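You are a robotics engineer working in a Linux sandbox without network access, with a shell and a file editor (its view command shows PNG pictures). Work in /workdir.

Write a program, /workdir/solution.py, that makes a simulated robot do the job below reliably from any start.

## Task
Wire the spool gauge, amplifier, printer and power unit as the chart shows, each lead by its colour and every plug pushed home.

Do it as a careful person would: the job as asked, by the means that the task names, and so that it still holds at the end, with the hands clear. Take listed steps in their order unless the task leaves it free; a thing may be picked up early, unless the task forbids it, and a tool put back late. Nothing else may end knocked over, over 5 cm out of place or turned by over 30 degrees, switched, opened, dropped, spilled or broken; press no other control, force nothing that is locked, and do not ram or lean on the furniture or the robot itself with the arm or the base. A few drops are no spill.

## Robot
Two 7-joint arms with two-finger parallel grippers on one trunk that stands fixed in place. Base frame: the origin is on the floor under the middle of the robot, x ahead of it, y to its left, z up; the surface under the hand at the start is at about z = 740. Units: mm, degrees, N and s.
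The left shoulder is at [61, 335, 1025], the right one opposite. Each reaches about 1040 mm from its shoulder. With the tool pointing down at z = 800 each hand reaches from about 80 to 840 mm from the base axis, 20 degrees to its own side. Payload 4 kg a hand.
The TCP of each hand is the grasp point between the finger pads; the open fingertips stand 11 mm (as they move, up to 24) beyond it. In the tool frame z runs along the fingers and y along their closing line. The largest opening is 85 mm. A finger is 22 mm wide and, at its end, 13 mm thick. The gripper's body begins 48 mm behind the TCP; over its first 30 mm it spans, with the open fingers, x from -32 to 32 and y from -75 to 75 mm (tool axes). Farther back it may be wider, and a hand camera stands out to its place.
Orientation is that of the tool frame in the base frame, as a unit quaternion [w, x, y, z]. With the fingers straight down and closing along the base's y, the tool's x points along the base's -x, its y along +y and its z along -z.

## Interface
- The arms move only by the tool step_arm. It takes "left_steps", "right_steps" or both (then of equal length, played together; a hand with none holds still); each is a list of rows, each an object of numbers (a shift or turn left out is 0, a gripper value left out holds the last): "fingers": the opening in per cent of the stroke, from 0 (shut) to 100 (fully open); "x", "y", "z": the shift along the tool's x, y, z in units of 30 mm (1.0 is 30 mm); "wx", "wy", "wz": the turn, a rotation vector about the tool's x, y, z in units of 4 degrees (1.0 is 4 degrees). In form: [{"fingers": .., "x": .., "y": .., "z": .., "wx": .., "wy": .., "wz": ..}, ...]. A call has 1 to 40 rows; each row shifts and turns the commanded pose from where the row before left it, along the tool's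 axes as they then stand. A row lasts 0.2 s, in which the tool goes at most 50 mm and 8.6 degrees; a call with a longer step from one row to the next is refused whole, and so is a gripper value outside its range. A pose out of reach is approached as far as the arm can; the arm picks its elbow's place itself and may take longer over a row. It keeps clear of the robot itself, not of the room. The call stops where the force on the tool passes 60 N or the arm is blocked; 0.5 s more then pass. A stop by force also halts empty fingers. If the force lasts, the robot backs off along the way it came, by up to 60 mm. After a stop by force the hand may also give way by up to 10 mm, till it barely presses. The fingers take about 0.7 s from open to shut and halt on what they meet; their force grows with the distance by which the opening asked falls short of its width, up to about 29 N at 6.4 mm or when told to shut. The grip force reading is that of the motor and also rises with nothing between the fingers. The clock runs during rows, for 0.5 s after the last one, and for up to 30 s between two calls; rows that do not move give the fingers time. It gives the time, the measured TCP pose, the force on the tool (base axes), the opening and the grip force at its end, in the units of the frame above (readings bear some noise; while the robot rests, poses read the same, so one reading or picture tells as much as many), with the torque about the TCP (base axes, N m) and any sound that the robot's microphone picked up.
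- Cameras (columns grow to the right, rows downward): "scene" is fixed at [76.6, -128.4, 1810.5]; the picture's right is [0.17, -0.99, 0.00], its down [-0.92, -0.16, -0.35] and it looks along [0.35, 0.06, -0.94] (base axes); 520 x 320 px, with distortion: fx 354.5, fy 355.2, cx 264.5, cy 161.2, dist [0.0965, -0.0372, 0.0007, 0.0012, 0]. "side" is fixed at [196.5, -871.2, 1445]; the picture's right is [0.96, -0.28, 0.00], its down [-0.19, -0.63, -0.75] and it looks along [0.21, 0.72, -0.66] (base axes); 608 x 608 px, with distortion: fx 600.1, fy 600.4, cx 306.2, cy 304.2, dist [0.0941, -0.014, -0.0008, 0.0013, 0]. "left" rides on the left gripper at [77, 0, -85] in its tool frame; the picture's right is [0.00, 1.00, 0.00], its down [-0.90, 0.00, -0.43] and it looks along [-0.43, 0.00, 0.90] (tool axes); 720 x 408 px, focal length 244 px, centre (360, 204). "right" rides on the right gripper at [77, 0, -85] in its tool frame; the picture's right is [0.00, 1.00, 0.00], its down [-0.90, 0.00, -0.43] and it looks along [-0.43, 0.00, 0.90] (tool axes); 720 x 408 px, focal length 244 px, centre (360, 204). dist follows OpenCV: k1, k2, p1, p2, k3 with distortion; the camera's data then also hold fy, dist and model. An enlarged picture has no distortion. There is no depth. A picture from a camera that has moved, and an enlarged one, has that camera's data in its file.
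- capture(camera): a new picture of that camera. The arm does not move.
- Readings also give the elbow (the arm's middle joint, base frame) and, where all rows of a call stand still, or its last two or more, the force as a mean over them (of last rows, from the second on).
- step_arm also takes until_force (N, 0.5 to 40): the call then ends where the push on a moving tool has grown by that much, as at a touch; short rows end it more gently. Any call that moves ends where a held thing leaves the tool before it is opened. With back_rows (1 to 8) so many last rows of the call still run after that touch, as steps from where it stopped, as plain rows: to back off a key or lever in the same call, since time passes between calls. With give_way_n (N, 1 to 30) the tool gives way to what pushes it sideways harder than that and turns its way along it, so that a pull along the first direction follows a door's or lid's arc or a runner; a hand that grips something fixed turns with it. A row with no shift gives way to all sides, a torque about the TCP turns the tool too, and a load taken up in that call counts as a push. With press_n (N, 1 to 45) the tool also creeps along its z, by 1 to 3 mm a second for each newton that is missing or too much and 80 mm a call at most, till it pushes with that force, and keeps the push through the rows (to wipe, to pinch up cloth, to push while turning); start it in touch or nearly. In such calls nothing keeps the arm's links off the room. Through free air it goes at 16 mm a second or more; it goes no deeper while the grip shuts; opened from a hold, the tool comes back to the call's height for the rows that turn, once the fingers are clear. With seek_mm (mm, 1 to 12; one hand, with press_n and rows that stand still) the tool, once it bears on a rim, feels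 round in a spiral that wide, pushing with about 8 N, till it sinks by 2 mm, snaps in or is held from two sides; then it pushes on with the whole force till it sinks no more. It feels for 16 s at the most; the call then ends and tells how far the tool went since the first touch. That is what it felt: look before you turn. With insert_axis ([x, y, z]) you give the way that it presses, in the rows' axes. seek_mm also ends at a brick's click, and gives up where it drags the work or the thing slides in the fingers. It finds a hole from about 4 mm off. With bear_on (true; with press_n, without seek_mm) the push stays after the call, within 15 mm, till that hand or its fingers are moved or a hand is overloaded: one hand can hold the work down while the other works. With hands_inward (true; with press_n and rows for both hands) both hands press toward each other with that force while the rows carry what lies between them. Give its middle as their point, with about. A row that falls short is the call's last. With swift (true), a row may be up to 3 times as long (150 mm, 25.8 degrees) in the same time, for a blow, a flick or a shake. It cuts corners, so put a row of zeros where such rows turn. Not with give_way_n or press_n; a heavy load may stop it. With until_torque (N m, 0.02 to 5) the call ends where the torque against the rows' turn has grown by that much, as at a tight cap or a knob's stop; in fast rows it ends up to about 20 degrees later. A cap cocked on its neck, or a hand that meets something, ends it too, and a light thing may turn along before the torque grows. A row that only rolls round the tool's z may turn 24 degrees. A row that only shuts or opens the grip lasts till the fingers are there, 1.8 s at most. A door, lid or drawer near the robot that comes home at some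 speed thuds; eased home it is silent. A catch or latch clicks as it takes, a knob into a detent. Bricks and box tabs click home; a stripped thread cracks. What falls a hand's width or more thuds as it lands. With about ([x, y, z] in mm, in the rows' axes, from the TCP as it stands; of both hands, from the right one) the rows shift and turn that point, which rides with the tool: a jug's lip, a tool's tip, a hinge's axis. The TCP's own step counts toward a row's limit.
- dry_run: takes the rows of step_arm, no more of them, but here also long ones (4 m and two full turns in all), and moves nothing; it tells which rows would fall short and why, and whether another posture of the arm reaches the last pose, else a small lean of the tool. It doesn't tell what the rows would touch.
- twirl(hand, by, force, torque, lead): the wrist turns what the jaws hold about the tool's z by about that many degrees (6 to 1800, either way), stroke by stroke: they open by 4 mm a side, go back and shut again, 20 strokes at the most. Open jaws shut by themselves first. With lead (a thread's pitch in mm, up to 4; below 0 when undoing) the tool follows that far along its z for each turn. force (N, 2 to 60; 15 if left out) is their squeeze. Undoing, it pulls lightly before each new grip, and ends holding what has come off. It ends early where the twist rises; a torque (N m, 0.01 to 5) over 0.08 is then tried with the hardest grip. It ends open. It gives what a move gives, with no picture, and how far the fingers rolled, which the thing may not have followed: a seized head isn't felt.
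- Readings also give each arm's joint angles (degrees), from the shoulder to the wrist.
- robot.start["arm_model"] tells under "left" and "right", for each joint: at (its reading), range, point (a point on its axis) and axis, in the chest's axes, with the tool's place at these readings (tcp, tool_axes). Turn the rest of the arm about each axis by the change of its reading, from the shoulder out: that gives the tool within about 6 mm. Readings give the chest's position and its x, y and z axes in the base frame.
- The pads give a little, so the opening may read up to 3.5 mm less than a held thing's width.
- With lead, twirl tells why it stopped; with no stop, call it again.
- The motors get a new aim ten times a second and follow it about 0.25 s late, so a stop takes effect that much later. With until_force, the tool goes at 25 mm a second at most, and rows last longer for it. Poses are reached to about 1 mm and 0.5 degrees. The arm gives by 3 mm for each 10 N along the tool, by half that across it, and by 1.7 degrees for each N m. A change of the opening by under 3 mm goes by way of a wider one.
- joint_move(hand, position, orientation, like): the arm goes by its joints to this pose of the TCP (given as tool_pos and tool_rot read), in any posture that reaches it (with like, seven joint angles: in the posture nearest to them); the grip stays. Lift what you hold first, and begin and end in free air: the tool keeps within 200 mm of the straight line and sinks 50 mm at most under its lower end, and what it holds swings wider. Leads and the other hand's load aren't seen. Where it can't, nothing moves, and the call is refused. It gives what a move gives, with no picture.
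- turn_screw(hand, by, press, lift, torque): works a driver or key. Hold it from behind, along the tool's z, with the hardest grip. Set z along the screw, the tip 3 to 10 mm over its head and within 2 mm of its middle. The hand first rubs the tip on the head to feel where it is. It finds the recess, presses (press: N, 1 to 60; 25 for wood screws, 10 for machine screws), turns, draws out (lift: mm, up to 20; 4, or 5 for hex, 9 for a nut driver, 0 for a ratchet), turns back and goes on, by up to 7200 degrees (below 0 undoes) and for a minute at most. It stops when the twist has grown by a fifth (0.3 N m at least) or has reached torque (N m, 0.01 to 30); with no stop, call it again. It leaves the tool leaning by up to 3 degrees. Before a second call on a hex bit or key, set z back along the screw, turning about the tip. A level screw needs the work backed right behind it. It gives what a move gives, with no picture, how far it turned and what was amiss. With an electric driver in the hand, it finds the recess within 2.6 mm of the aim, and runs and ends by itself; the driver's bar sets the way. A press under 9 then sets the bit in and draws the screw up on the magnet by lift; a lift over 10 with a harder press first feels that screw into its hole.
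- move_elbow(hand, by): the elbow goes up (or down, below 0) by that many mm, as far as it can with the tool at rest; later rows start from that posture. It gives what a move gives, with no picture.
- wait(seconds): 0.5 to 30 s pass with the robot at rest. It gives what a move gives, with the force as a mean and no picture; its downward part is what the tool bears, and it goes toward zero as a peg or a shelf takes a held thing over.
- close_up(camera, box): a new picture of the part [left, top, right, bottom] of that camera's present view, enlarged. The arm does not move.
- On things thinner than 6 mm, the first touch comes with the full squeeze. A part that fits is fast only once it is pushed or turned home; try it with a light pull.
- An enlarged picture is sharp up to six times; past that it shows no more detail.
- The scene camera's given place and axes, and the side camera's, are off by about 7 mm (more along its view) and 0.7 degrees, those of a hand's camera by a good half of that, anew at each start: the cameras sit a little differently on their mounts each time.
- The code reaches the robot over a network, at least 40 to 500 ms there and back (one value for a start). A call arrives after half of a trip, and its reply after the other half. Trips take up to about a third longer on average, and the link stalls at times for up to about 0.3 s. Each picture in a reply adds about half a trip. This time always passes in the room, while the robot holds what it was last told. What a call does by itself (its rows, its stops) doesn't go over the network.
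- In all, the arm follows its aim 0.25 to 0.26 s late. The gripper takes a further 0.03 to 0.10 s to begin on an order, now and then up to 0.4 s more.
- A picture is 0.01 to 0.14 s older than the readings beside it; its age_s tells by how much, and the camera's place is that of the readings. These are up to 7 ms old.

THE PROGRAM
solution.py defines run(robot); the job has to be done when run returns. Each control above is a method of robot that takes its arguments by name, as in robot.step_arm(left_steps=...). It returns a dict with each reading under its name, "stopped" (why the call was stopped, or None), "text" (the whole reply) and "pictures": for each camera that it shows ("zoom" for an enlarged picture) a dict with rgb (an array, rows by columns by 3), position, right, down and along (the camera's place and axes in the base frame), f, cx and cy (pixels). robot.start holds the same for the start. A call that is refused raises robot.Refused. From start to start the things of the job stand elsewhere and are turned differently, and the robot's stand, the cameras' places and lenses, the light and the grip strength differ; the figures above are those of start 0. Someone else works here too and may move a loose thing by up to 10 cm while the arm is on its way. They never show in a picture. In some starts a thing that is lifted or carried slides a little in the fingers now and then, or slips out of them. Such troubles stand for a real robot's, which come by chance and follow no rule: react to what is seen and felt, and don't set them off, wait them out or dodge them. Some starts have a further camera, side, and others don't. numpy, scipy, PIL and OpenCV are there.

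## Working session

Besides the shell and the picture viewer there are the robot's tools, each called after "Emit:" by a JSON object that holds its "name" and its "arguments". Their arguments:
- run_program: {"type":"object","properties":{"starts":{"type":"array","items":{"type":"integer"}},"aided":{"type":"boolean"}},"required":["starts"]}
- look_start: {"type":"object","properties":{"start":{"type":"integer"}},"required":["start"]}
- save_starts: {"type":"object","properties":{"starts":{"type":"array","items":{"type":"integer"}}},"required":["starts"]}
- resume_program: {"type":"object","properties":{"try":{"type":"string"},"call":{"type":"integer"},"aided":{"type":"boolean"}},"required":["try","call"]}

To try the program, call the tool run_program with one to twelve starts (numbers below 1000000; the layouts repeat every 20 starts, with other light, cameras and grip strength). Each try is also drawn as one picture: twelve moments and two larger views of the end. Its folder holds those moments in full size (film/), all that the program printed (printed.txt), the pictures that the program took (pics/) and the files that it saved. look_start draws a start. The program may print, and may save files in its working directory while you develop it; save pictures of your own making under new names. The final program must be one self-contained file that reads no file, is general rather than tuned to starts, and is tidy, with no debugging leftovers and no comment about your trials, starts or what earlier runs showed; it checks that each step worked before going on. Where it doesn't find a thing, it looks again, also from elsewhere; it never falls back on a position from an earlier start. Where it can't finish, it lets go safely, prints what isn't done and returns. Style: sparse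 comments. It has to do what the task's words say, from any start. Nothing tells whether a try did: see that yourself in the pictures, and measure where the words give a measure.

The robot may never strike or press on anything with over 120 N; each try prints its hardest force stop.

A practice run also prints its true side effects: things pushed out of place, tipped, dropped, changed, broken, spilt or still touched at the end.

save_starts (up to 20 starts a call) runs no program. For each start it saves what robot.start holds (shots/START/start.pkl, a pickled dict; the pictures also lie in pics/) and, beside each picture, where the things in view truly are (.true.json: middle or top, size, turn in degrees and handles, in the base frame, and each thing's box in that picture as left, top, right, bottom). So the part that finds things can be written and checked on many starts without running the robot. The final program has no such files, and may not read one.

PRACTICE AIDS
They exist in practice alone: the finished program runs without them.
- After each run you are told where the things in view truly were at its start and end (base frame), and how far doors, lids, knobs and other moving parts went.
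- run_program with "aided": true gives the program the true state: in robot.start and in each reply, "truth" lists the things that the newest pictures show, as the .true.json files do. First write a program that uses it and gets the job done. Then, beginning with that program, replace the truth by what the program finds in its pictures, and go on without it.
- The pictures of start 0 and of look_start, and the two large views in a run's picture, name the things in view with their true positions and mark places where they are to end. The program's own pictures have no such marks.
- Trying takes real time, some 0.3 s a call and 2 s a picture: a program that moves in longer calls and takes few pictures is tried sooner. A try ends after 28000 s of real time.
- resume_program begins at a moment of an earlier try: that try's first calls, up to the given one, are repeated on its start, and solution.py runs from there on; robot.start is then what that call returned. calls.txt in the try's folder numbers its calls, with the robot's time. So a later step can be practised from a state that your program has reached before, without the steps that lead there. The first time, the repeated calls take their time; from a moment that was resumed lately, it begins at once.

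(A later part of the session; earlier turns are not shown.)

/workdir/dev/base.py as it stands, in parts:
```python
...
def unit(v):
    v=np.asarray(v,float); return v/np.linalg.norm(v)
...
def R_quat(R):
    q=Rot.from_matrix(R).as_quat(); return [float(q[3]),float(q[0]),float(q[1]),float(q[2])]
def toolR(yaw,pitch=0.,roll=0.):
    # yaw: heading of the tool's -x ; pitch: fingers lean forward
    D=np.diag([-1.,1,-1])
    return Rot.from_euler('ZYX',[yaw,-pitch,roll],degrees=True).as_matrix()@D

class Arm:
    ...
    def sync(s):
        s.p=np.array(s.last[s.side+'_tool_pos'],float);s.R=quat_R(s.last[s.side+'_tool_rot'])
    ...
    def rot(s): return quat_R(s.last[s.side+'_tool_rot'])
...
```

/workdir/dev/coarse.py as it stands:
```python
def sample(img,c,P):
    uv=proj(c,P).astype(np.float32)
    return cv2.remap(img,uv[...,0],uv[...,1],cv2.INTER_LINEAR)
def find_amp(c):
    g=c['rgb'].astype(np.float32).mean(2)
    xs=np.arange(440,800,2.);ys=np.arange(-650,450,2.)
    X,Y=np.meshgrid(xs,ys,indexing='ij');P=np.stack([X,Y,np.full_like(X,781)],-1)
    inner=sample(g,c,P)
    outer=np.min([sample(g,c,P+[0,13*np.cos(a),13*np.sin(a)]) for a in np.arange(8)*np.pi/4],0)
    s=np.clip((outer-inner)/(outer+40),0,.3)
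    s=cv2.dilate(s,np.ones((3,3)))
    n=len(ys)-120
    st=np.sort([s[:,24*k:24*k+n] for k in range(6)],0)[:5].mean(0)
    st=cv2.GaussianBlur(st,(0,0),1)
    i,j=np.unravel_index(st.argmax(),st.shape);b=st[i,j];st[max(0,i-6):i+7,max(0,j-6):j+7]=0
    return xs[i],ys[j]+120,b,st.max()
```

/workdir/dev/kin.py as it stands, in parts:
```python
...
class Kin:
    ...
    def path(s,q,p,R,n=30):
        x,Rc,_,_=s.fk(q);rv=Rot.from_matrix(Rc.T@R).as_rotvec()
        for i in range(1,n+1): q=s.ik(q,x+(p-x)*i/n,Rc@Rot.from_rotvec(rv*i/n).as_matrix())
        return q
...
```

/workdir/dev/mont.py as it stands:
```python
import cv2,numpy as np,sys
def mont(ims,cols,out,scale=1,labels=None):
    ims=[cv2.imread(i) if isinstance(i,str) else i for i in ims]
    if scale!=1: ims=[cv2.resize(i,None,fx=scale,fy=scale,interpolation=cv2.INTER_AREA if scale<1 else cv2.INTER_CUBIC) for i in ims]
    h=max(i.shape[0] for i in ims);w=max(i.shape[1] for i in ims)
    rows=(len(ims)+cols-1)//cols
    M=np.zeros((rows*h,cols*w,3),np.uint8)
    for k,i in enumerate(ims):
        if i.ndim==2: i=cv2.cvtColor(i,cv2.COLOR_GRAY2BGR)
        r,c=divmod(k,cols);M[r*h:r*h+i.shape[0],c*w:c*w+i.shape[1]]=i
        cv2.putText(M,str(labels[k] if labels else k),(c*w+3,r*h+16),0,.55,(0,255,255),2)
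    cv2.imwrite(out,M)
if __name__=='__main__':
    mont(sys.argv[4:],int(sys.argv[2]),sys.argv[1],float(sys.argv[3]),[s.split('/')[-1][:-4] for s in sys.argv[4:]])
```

```bash
cd /workdir; cat dev/base.py dev/coarse.py > solution.py; sed -i "s/g=c\['rgb'\].astype(np.float32).mean(2)/g=c['rgb'][...,0].astype(np.float32)/; s/s=np.clip((outer-inner)\/(outer+40),0,.3)/s=np.clip((outer-inner)\/np.median(g[:200]),0,.5)/; s/,0)\[:5\].mean(0)/,0).mean(0)/" solution.py; cat >> solution.py <<'E'
np.set_printoptions(precision=1,suppress=True)
HOME=[-50,25,-88,90,-155,-88,-38]
def run(robot):
    S={'start':robot.start}
    A={'left':Arm(robot,'left'),'right':Arm(robot,'right')}
    def zoom(name,cam,box):
        r=robot.close_up(camera=cam,box=[int(b) for b in box]); S[name]=r['pictures']['zoom']; S[name]['reading']={k:v for k,v in A[cam].last.items() if k.startswith(cam)};return S[name]
    def cap(name,cam):
        r=robot.capture(camera=cam); S[name]=r['pictures'][cam]; S[name]['reading']={k:v for k,v in A[cam].last.items() if k.startswith(cam)};return S[name]
    def rep(n,r,s):
        print(n,s,r['t'],r[s+'_tool_pos'],r[s+'_joint angles'],r['stopped'],[l for l in r['text'].split('\n') if not l.startswith(('left','right','t:','chest'))])
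    def both(name,T,fingers=None):
        rows={s:A[s].rows(*T[s],v=48,w=8,fingers=fingers) for s in T};n=max(map(len,rows.values()))+2
        r=robot.step_arm(**{s+'_steps':rows[s]+[{}]*(n-len(rows[s])) for s in T})
        for s in T: A[s].last=r;rep(name,r,s);print('   err',A[s].pos-A[s].p,np.degrees(Rot.from_matrix(A[s].rot.T@A[s].R).as_rotvec()))
    for s,y in(('left',300),('right',-250)):
        try:
            r=robot.joint_move(hand=s,position=[400,y,1050],orientation=R_quat(toolR(0,20)),like=HOME);A[s].last=r;A[s].sync();rep('jm',r,s)
        except robot.Refused as e: print('refused',e)
    c=cap('first','right');x,y,b,b2=find_amp(c);print('amp',x,y,b,b2)
    def view(T,yaw,tilt,dist):
        R=toolR(yaw,tilt);d=R@unit([-.43+.9*.1,0,.9+.43*.1]);return np.array(T)-d*dist-R@[77,0,-85],R
    T={'left':[x,y+270,781],'right':[x,y-170,781]}
    for k,(yaw,tilt,dist) in enumerate([(0,32,240),(-40,15,260),(40,15,260)]):
        both('v%d'%k,{s:view(T[s],yaw,tilt,dist) for s in T})
        for s in T: zoom('v%d%s'%(k,s),s,[150,60,570,298])
    both('chart',{'right':([x-120,y-80,980],toolR(0,55)),'left':([x-190,y+400,1095],toolR(0))})
    cap('chart','right')
    both('watch',{'right':([x-190,y-280,1095],toolR(0)),'left':([x-190,y+300,1095],toolR(0))})
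    for s in T: zoom('w'+s,s,[140,0,580,249])
    S['truth']=robot.start['truth']
    pickle.dump(S,open('S.pkl','wb'))
E
```

```text
(no output)
```

Emit:
{"name": "run_program", "arguments": {"starts": [1,7,12,14], "aided": true}}

```text
start 1: the program ran to its end; ended at 45 s after 17 calls; force stops 0; side effects: none; picture: runs/005_start1/film.png
truly, at the start (base frame, mm): red lead middle [537.0, -16.0, 743.0]; red plug middle [551.0, 258.0, 747.0], turned -4.0 degrees; red plug middle [517.0, -290.0, 747.0], turned 177.0 degrees; yellow lead middle [407.0, 97.0, 743.0]; yellow plug middle [397.0, 371.0, 747.0], turned 3.0 degrees; yellow plug middle [423.0, -177.0, 747.0], turned -177.0 degrees; green lead middle [490.0, 92.0, 744.0]; green plug middle [446.0, 362.0, 747.0], turned 9.0 degrees; green plug middle [564.0, -169.0, 748.0], turned -157.0 degrees; blue lead middle [300.0, -221.0, 743.0]; blue plug middle [305.0, 53.0, 747.0], turned -2.0 degrees; blue plug middle [290.0, -495.0, 747.0], turned 178.0 degrees; white lead middle [361.0, -161.0, 743.0]; white plug middle [356.0, 73.0, 746.0], turned 1.0 degrees; white plug middle [366.0, -394.0, 746.0], turned -179.0 degrees; black lead middle [545.0, -328.0, 743.0]
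truly, at the end (base frame, mm): red lead middle [537.0, -16.0, 743.0]; red plug middle [551.0, 258.0, 747.0], turned -4.0 degrees; red plug middle [517.0, -290.0, 747.0], turned 177.0 degrees; yellow lead middle [407.0, 97.0, 743.0]; yellow plug middle [397.0, 371.0, 747.0], turned 3.0 degrees; yellow plug middle [423.0, -177.0, 747.0], turned -177.0 degrees; green lead middle [490.0, 92.0, 744.0]; green plug middle [446.0, 362.0, 747.0], turned 9.0 degrees; green plug middle [564.0, -169.0, 748.0], turned -157.0 degrees; blue lead middle [300.0, -221.0, 743.0]; blue plug middle [305.0, 53.0, 747.0], turned -2.0 degrees; blue plug middle [290.0, -495.0, 747.0], turned 178.0 degrees; white lead middle [361.0, -161.0, 743.0]; white plug middle [356.0, 73.0, 746.0], turned 1.0 degrees; white plug middle [366.0, -394.0, 746.0], turned -179.0 degrees; black lead middle [545.0, -328.0, 743.0]
jm left 11.3 [399.9, 299.8, 1049.6] [-88.6, 21.4, -116.8, 115.6, -147.1, -59.6, -40.0] None []
jm right 24.3 [400.1, -250.5, 1050.5] [-79.1, 17.4, -113.8, 114.2, -148.4, -59.2, -46.5] None []
amp 590.0 -110.0 0.48903888 0.40994486
v0 left 27.5 [511.4, 159.9, 898.8] [4.3, 25.4, -34.4, 122.8, -99.5, -31.1, -103.2] None []
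   err [-0.3 -0.1  0.8] [0.  0.2 0.1]
v0 right 27.5 [513.2, -279.6, 896.9] [-29.2, 26.3, -50.4, 129.4, -87.7, -26.1, -97.1] None []
   err [ 1.5  0.4 -1.1] [ 0.2  0.  -0.3]
v1 left 30.4 [550.4, 194.0, 933.2] [-31.3, 48.3, -76.6, 97.9, -126.4, -60.3, -17.6] None []
   err [0.3 0.5 0.9] [0.1 0.3 0.1]
v1 right 30.4 [551.0, -246.0, 931.9] [-14.8, 36.1, -51.3, 95.5, -132.3, -63.4, -92.9] None []
   err [ 0.9  0.5 -0.4] [-0.  0.  0.]
v2 left 33.8 [550.1, 126.4, 933.2] [4.0, 40.1, -46.5, 85.7, -133.5, -69.5, -101.8] None []
   err [ 0.  -0.1  0.9] [-0.1  0.1  0.2]
v2 right 33.8 [549.9, -312.7, 932.4] [-48.4, 50.3, -80.4, 99.4, -127.8, -61.5, -3.3] None []
   err [-0.2  0.8  0.1] [-0.2  0.2 -0.1]
chart right 38.1 [470.7, -189.1, 980.0] [-7.9, 19.9, -60.5, 142.8, -69.0, -56.3, -141.5] None []
   err [0.7 0.9 0. ] [ 0.2  0.  -0.1]
chart left 38.1 [400.3, 290.3, 1095.4] [-56.1, 22.0, -87.0, 91.7, -158.2, -87.0, -31.9] None []
   err [0.3 0.3 0.4] [-0.3  0.2  0.1]
watch right 44.5 [400.2, -390.3, 1093.3] [101.1, -10.2, 102.4, 94.9, -169.9, -82.7, 0.3] None []
   err [ 0.2 -0.3 -1.7] [0.  0.3 0.1]
watch left 44.5 [400.1, 191.0, 1095.5] [-32.6, 22.2, -78.1, 88.0, -158.4, -87.1, -45.7] None []
   err [0.1 1.  0.5] [-0.3  0.2  0.1]

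start 7: the program ran to its end; ended at 44 s after 17 calls; force stops 0; side effects: none; picture: runs/005_start7/film.png
truly, at the start (base frame, mm): red lead middle [493.0, -160.0, 743.0]; red plug middle [488.0, 114.0, 747.0], turned 0.0 degrees; red plug middle [493.0, -435.0, 747.0], turned -180.0 degrees; yellow lead middle [279.0, -12.0, 743.0]; yellow plug middle [289.0, 262.0, 747.0], turned -2.0 degrees; yellow plug middle [274.0, -286.0, 747.0], turned 178.0 degrees; green lead middle [440.0, -88.0, 744.0]; green plug middle [463.0, 186.0, 747.0], turned -6.0 degrees; green plug middle [400.0, -359.0, 747.0], turned 171.0 degrees; blue lead middle [304.0, -226.0, 743.0]; blue plug middle [326.0, 48.0, 747.0], turned -5.0 degrees; blue plug middle [277.0, -499.0, 747.0], turned 175.0 degrees; white lead middle [423.0, -196.0, 743.0]; white plug middle [412.0, 37.0, 746.0], turned 3.0 degrees; white plug middle [437.0, -428.0, 746.0], turned 177.0 degrees; black lead middle [354.0, -276.0, 743.0]
truly, at the end (base frame, mm): red lead middle [493.0, -160.0, 743.0]; red plug middle [488.0, 114.0, 747.0], turned 0.0 degrees; red plug middle [493.0, -435.0, 747.0], turned -180.0 degrees; yellow lead middle [279.0, -12.0, 743.0]; yellow plug middle [289.0, 262.0, 747.0], turned -2.0 degrees; yellow plug middle [274.0, -286.0, 747.0], turned 178.0 degrees; green lead middle [440.0, -88.0, 744.0]; green plug middle [463.0, 186.0, 747.0], turned -6.0 degrees; green plug middle [400.0, -359.0, 747.0], turned 171.0 degrees; blue lead middle [304.0, -226.0, 743.0]; blue plug middle [326.0, 48.0, 747.0], turned -5.0 degrees; blue plug middle [277.0, -499.0, 747.0], turned 175.0 degrees; white lead middle [423.0, -196.0, 743.0]; white plug middle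 [412.0, 37.0, 746.0], turned 3.0 degrees; white plug middle [437.0, -428.0, 746.0], turned 177.0 degrees; black lead middle [354.0, -276.0, 743.0]
jm left 12.0 [399.9, 300.0, 1050.0] [-88.2, 22.1, -117.0, 115.8, -146.4, -59.8, -40.6] None []
jm right 26.0 [399.5, -250.3, 1050.2] [-79.9, 16.9, -114.4, 114.4, -148.7, -58.8, -46.6] None []
amp 540.0 -152.0 0.486136 0.42020994
v0 left 29.9 [461.2, 115.4, 897.1] [18.5, 23.2, -30.0, 125.2, -103.0, -33.9, -111.1] None []
   err [-0.5 -2.6 -0.9] [-0.  -0.1  0.3]
v0 right 29.9 [462.9, -315.7, 899.8] [-44.5, 22.4, -59.5, 137.8, -81.2, -23.0, -100.1] None []
   err [1.2 6.3 1.8] [ 0.2  0.  -0.2]
v1 left 32.9 [501.1, 152.7, 931.7] [-27.6, 43.6, -76.3, 104.8, -127.6, -56.1, -26.6] None []
   err [ 1.   1.2 -0.6] [-0.1  0.1  0.4]
v1 right 32.9 [499.8, -286.5, 932.9] [-27.7, 32.4, -60.9, 106.4, -130.8, -60.5, -94.1] None []
   err [-0.3  2.   0.6] [ 0.2 -0.4  0.3]
v2 left 36.4 [500.8, 85.4, 931.2] [10.7, 37.8, -45.2, 89.2, -135.7, -69.1, -108.9] None []
   err [ 0.7  0.9 -1.1] [ 0.  -0.1  0.5]
v2 right 36.4 [501.5, -354.3, 931.0] [-59.9, 53.5, -89.8, 107.1, -124.2, -64.4, -4.4] None []
   err [ 1.4  1.2 -1.3] [ 0.   0.3 -0.2]
chart right 39.8 [443.2, -263.4, 967.5] [-67.0, 18.8, -93.2, 144.8, -67.6, -28.5, -110.6] None []
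   err [ 23.2 -31.4 -12.5] [  6.3 -10.1   8.8]
chart left 39.8 [352.7, 248.5, 1094.6] [-64.7, 13.6, -94.9, 97.4, -166.4, -83.7, -32.1] None []
   err [ 2.7  0.5 -0.4] [-0.1  0.3  0.3]
watch right 44.0 [430.5, -461.1, 1102.9] [-53.9, 30.8, -69.7, 75.2, -149.1, -103.0, -0.7] None []
   err [ 80.5 -29.1   7.9] [ -3.2 -10.1  10.2]
watch left 44.0 [351.9, 145.2, 1092.7] [-27.3, 17.4, -77.9, 91.5, -162.9, -85.0, -52.0] None []
   err [ 1.9 -2.8 -2.3] [0.  0.  0.5]

start 12: the program ran to its end; ended at 47 s after 17 calls; force stops 0; side effects: none; picture: runs/005_start12/film.png
truly, at the start (base frame, mm): red lead middle [645.0, 113.0, 743.0]; red plug middle [651.0, 387.0, 747.0], turned -2.0 degrees; red plug middle [633.0, -162.0, 747.0], turned 178.0 degrees; yellow lead middle [481.0, -25.0, 743.0]; yellow plug middle [461.0, 249.0, 747.0], turned 5.0 degrees; yellow plug middle [506.0, -298.0, 747.0], turned -175.0 degrees; green lead middle [558.0, 81.0, 743.0]; green plug middle [603.0, 352.0, 747.0], turned -10.0 degrees; green plug middle [508.0, -189.0, 747.0], turned 170.0 degrees; blue lead middle [394.0, -196.0, 743.0]; blue plug middle [384.0, 79.0, 747.0], turned 2.0 degrees; blue plug middle [399.0, -470.0, 747.0], turned -178.0 degrees; white lead middle [473.0, -191.0, 743.0]; white plug middle [466.0, 43.0, 746.0], turned 2.0 degrees; white plug middle [480.0, -424.0, 746.0], turned -178.0 degrees; black lead middle [612.0, -302.0, 743.0]
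truly, at the end (base frame, mm): red lead middle [645.0, 113.0, 743.0]; red plug middle [651.0, 387.0, 747.0], turned -2.0 degrees; red plug middle [633.0, -162.0, 747.0], turned 178.0 degrees; yellow lead middle [481.0, -25.0, 743.0]; yellow plug middle [461.0, 249.0, 747.0], turned 5.0 degrees; yellow plug middle [506.0, -298.0, 747.0], turned -175.0 degrees; green lead middle [558.0, 81.0, 743.0]; green plug middle [603.0, 352.0, 747.0], turned -10.0 degrees; green plug middle [508.0, -189.0, 747.0], turned 170.0 degrees; blue lead middle [394.0, -196.0, 743.0]; blue plug middle [384.0, 79.0, 747.0], turned 2.0 degrees; blue plug middle [399.0, -470.0, 747.0], turned -178.0 degrees; white lead middle [473.0, -191.0, 743.0]; white plug middle [466.0, 43.0, 746.0], turned 2.0 degrees; white plug middle [480.0, -424.0, 746.0], turned -178.0 degrees; black lead middle [612.0, -302.0, 743.0]
jm left 11.5 [400.1, 299.9, 1050.2] [-88.7, 21.5, -116.9, 115.6, -147.1, -59.7, -40.2] None []
jm right 24.8 [400.0, -250.3, 1050.5] [-78.6, 17.8, -113.6, 114.2, -148.2, -59.4, -46.7] None []
amp 692.0 -54.0 0.49733862 0.43085396
v0 left 28.4 [612.5, 216.7, 897.4] [-14.8, 36.3, -45.1, 109.7, -101.3, -34.1, -83.4] None []
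   err [-1.2  0.7 -0.6] [-0.2 -0.1  0.4]
v0 right 28.4 [616.7, -229.1, 899.0] [-15.7, 36.0, -44.4, 109.6, -101.5, -33.3, -81.8] None []
   err [ 3.  -5.1  1. ] [-0.3  0.2 -0. ]
v1 left 32.4 [653.3, 250.0, 932.4] [-30.4, 60.5, -80.1, 77.5, -120.2, -72.7, -4.1] None []
   err [1.2 0.5 0.1] [-0.3  0.2  0.2]
v1 right 32.4 [654.2, -191.0, 932.4] [-1.1, 47.5, -43.6, 69.8, -132.6, -72.7, -85.6] None []
   err [ 2.1 -0.5  0.1] [-0.   0.1 -0.1]
v2 left 36.7 [652.0, 184.6, 933.3] [-5.0, 51.9, -56.4, 69.4, -123.2, -78.5, -90.5] None []
   err [-0.1  2.1  1. ] [-0.2 -0.4  0. ]
v2 right 36.7 [653.0, -258.5, 932.4] [-30.0, 54.9, -70.8, 78.2, -128.6, -66.5, 0.8] None []
   err [ 0.9 -1.   0.1] [-0.3  0.2 -0.1]
chart right 41.5 [575.0, -134.2, 980.3] [1.1, 29.6, -48.1, 123.9, -69.0, -53.7, -129.5] None []
   err [ 3.  -0.2  0.3] [-0.1  0.2 -0.1]
chart left 41.5 [505.5, 345.9, 1096.0] [-42.5, 39.7, -84.1, 73.5, -140.2, -99.0, -32.5] None []
   err [ 3.5 -0.1  1. ] [-0.2 -0.1  0. ]
watch right 45.5 [502.6, -332.1, 1091.6] [-41.1, 35.7, -77.8, 75.3, -145.2, -94.7, -30.5] None []
   err [ 0.6  1.9 -3.4] [ 0.2  0.2 -0.1]
watch left 45.5 [502.8, 248.2, 1094.5] [-29.2, 38.3, -80.4, 72.9, -142.1, -97.5, -42.9] None []
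   err [ 0.8  2.2 -0.5] [-0.2 -0.1  0.1]

start 14: the program ran to its end; ended at 37 s after 17 calls; force stops 0; side effects: none; picture: runs/005_start14/film.png
truly, at the start (base frame, mm): red lead middle [551.0, -22.0, 744.0]; red plug middle [518.0, 250.0, 747.0], turned 5.0 degrees; red plug middle [622.0, -283.0, 748.0], turned -149.0 degrees; yellow lead middle [425.0, -94.0, 743.0]; yellow plug middle [494.0, 172.0, 747.0], turned -14.0 degrees; yellow plug middle [362.0, -361.0, 748.0], turned 170.0 degrees; green lead middle [426.0, -208.0, 743.0]; green plug middle [486.0, 60.0, 747.0], turned -13.0 degrees; green plug middle [352.0, -473.0, 747.0], turned 165.0 degrees; blue lead middle [381.0, -400.0, 744.0]; blue plug middle [335.0, -130.0, 747.0], turned 9.0 degrees; blue plug middle [423.0, -672.0, 747.0], turned -170.0 degrees; white lead middle [544.0, -391.0, 743.0]; white plug middle [536.0, -159.0, 746.0], turned 5.0 degrees; white plug middle [542.0, -625.0, 746.0], turned 180.0 degrees; black lead middle [528.0, -365.0, 744.0]
truly, at the end (base frame, mm): red lead middle [551.0, -22.0, 744.0]; red plug middle [518.0, 250.0, 747.0], turned 5.0 degrees; red plug middle [622.0, -283.0, 748.0], turned -149.0 degrees; yellow lead middle [425.0, -94.0, 743.0]; yellow plug middle [494.0, 172.0, 747.0], turned -14.0 degrees; yellow plug middle [362.0, -361.0, 748.0], turned 170.0 degrees; green lead middle [426.0, -208.0, 743.0]; green plug middle [486.0, 60.0, 747.0], turned -13.0 degrees; green plug middle [352.0, -473.0, 747.0], turned 165.0 degrees; blue lead middle [381.0, -400.0, 744.0]; blue plug middle [335.0, -130.0, 747.0], turned 9.0 degrees; blue plug middle [423.0, -672.0, 747.0], turned -170.0 degrees; white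 lead middle [544.0, -391.0, 743.0]; white plug middle [536.0, -159.0, 746.0], turned 5.0 degrees; white plug middle [542.0, -625.0, 746.0], turned 180.0 degrees; black lead middle [528.0, -365.0, 744.0]
jm left 10.7 [400.2, 300.2, 1049.9] [-88.4, 21.7, -117.0, 115.7, -146.6, -59.7, -40.7] None []
jm right 20.0 [400.0, -249.7, 1049.6] [-79.7, 17.3, -114.4, 114.7, -148.3, -58.5, -46.7] None []
amp 644.0 -204.0 0.48428455 0.411177
v0 left 23.4 [563.4, 67.0, 899.3] [9.2, 37.8, -42.9, 105.2, -103.9, -45.6, -97.8] None []
   err [-2.3  1.   1.3] [-0.3  0.   0.3]
v0 right 23.4 [563.4, -373.1, 897.2] [-43.8, 31.8, -50.3, 120.7, -98.8, -21.5, -69.3] None []
   err [-2.3  0.9 -0.8] [ 0.  -0.3 -0.4]
v1 left 26.1 [603.9, 99.4, 932.9] [-15.1, 59.8, -81.7, 81.5, -115.1, -73.3, -24.3] None []
   err [-0.2 -0.1  0.6] [-0.2 -0.  -0.2]
v1 right 26.1 [603.3, -340.9, 932.2] [-24.2, 39.6, -49.4, 88.4, -132.5, -63.1, -78.5] None []
   err [-0.8 -0.4 -0.1] [-0.1 -0.3 -0.4]
v2 left 29.5 [603.4, 32.0, 933.4] [13.2, 55.7, -57.6, 61.8, -120.6, -85.9, -103.4] None []
   err [-0.7 -0.5  1.1] [-0.3 -0.1  0.2]
v2 right 29.5 [602.8, -409.1, 931.7] [-51.4, 55.7, -77.2, 84.8, -129.4, -68.1, 13.7] None []
   err [-1.3 -1.6 -0.6] [ 0.2 -0.2 -0.3]
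chart right 34.2 [524.9, -285.1, 979.9] [-40.2, 66.6, -107.2, 141.5, -64.6, -95.7, -104.3] None []
   err [ 0.9 -1.1 -0.1] [-0.1 -0.3 -0.2]
chart left 34.2 [455.1, 195.1, 1097.6] [-26.8, 39.3, -90.7, 79.0, -140.2, -98.6, -56.8] None []
   err [ 1.1 -0.9  2.6] [-0.3  0.1  0.1]
watch right 36.9 [454.7, -485.9, 1096.1] [-62.6, 51.3, -105.9, 77.5, -127.3, -110.4, -27.9] None []
   err [ 0.7 -1.9  1.1] [ 0.1 -0.3 -0.5]
watch left 36.9 [453.3, 96.0, 1096.5] [-8.2, 40.6, -83.3, 71.5, -139.1, -99.4, -64.8] None []
   err [-0.7  0.   1.5] [-0.3  0.1  0.1]
```

```bash
cd /workdir; ls runs; cat runs/*_start7/printed.txt
```

```text
002_start0
003_start0
004_start0
005_start1
005_start12
005_start14
005_start7
jm left 12.0 [399.9, 300.0, 1050.0] [-88.2, 22.1, -117.0, 115.8, -146.4, -59.8, -40.6] None []
jm right 26.0 [399.5, -250.3, 1050.2] [-79.9, 16.9, -114.4, 114.4, -148.7, -58.8, -46.6] None []
amp 540.0 -152.0 0.486136 0.42020994
v0 left 29.9 [461.2, 115.4, 897.1] [18.5, 23.2, -30.0, 125.2, -103.0, -33.9, -111.1] None []
   err [-0.5 -2.6 -0.9] [-0.  -0.1  0.3]
v0 right 29.9 [462.9, -315.7, 899.8] [-44.5, 22.4, -59.5, 137.8, -81.2, -23.0, -100.1] None []
   err [1.2 6.3 1.8] [ 0.2  0.  -0.2]
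v1 left 32.9 [501.1, 152.7, 931.7] [-27.6, 43.6, -76.3, 104.8, -127.6, -56.1, -26.6] None []
   err [ 1.   1.2 -0.6] [-0.1  0.1  0.4]
v1 right 32.9 [499.8, -286.5, 932.9] [-27.7, 32.4, -60.9, 106.4, -130.8, -60.5, -94.1] None []
   err [-0.3  2.   0.6] [ 0.2 -0.4  0.3]
v2 left 36.4 [500.8, 85.4, 931.2] [10.7, 37.8, -45.2, 89.2, -135.7, -69.1, -108.9] None []
   err [ 0.7  0.9 -1.1] [ 0.  -0.1  0.5]
v2 right 36.4 [501.5, -354.3, 931.0] [-59.9, 53.5, -89.8, 107.1, -124.2, -64.4, -4.4] None []
   err [ 1.4  1.2 -1.3] [ 0.   0.3 -0.2]
chart right 39.8 [443.2, -263.4, 967.5] [-67.0, 18.8, -93.2, 144.8, -67.6, -28.5, -110.6] None []
   err [ 23.2 -31.4 -12.5] [  6.3 -10.1   8.8]
chart left 39.8 [352.7, 248.5, 1094.6] [-64.7, 13.6, -94.9, 97.4, -166.4, -83.7, -32.1] None []
   err [ 2.7  0.5 -0.4] [-0.1  0.3  0.3]
watch right 44.0 [430.5, -461.1, 1102.9] [-53.9, 30.8, -69.7, 75.2, -149.1, -103.0, -0.7] None []
   err [ 80.5 -29.1   7.9] [ -3.2 -10.1  10.2]
watch left 44.0 [351.9, 145.2, 1092.7] [-27.3, 17.4, -77.9, 91.5, -162.9, -85.0, -52.0] None []
   err [ 1.9 -2.8 -2.3] [0.  0.  0.5]
```

```bash
cd /workdir; cat > dev/m4.py <<'E'
import sys;sys.path.insert(0,'dev')
from base import *
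from mont import mont
S=pickle.load(open('runs/005_start1/S.pkl','rb'));S2=pickle.load(open('runs/005_start14/S.pkl','rb'))
k=['v0left','v0right','v1left','v1right','v2left','v2right','chart','wleft']
mont([(S if i!=5 and i!=4 else S2)[n]['rgb'][...,::-1] for i,n in enumerate(k)],2,'v/a.png',1,k)
E
python3 dev/m4.py
```

```text
(no output)
```

View /workdir/v/a.png

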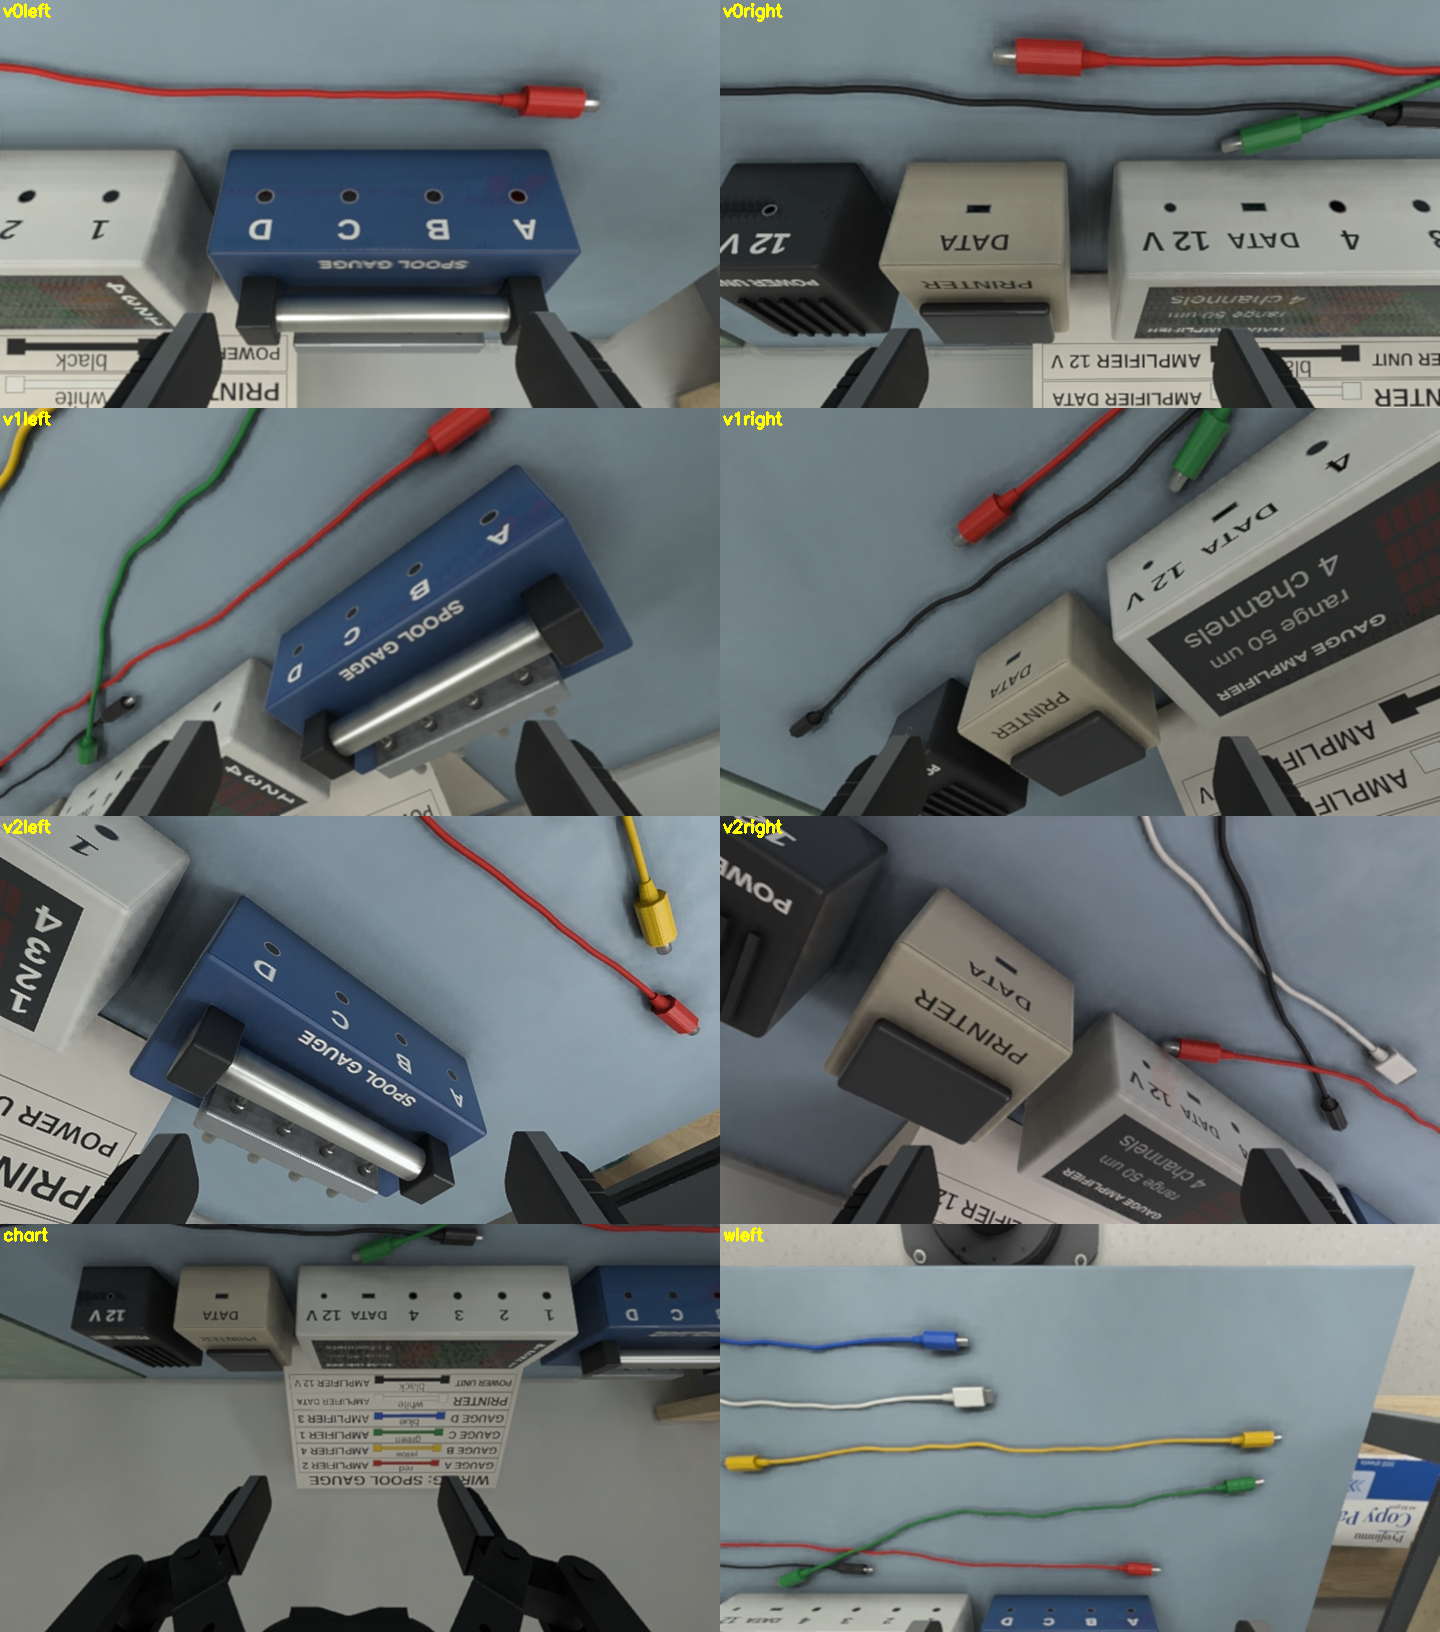

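```bash
cd /workdir; cat > dev/m5.py <<'E'
exec(open('dev/base.py').read());exec(open('dev/coarse.py').read())
import sys;sys.path.insert(0,'dev')
from mont import mont
ims=[]
for s,x,y in((12,691,-55),(14,641,-205),(7,541,-155)):
  S=pickle.load(open(f'runs/005_start{s}/S.pkl','rb'))
  for n,y0 in(('v0left',y+400),('v0right',y+0)):
    Y,Z=np.meshgrid(y0-np.arange(0,400,.25),np.arange(835,735,-.25));P=np.stack([Y*0+x,Y,Z],-1)
    ims.append(sample(S[n]['rgb'],S[n],P)[...,::-1])
mont(ims[:4],1,'v/a.png')
E
python3 dev/m5.py
```

```text
(no output)
```

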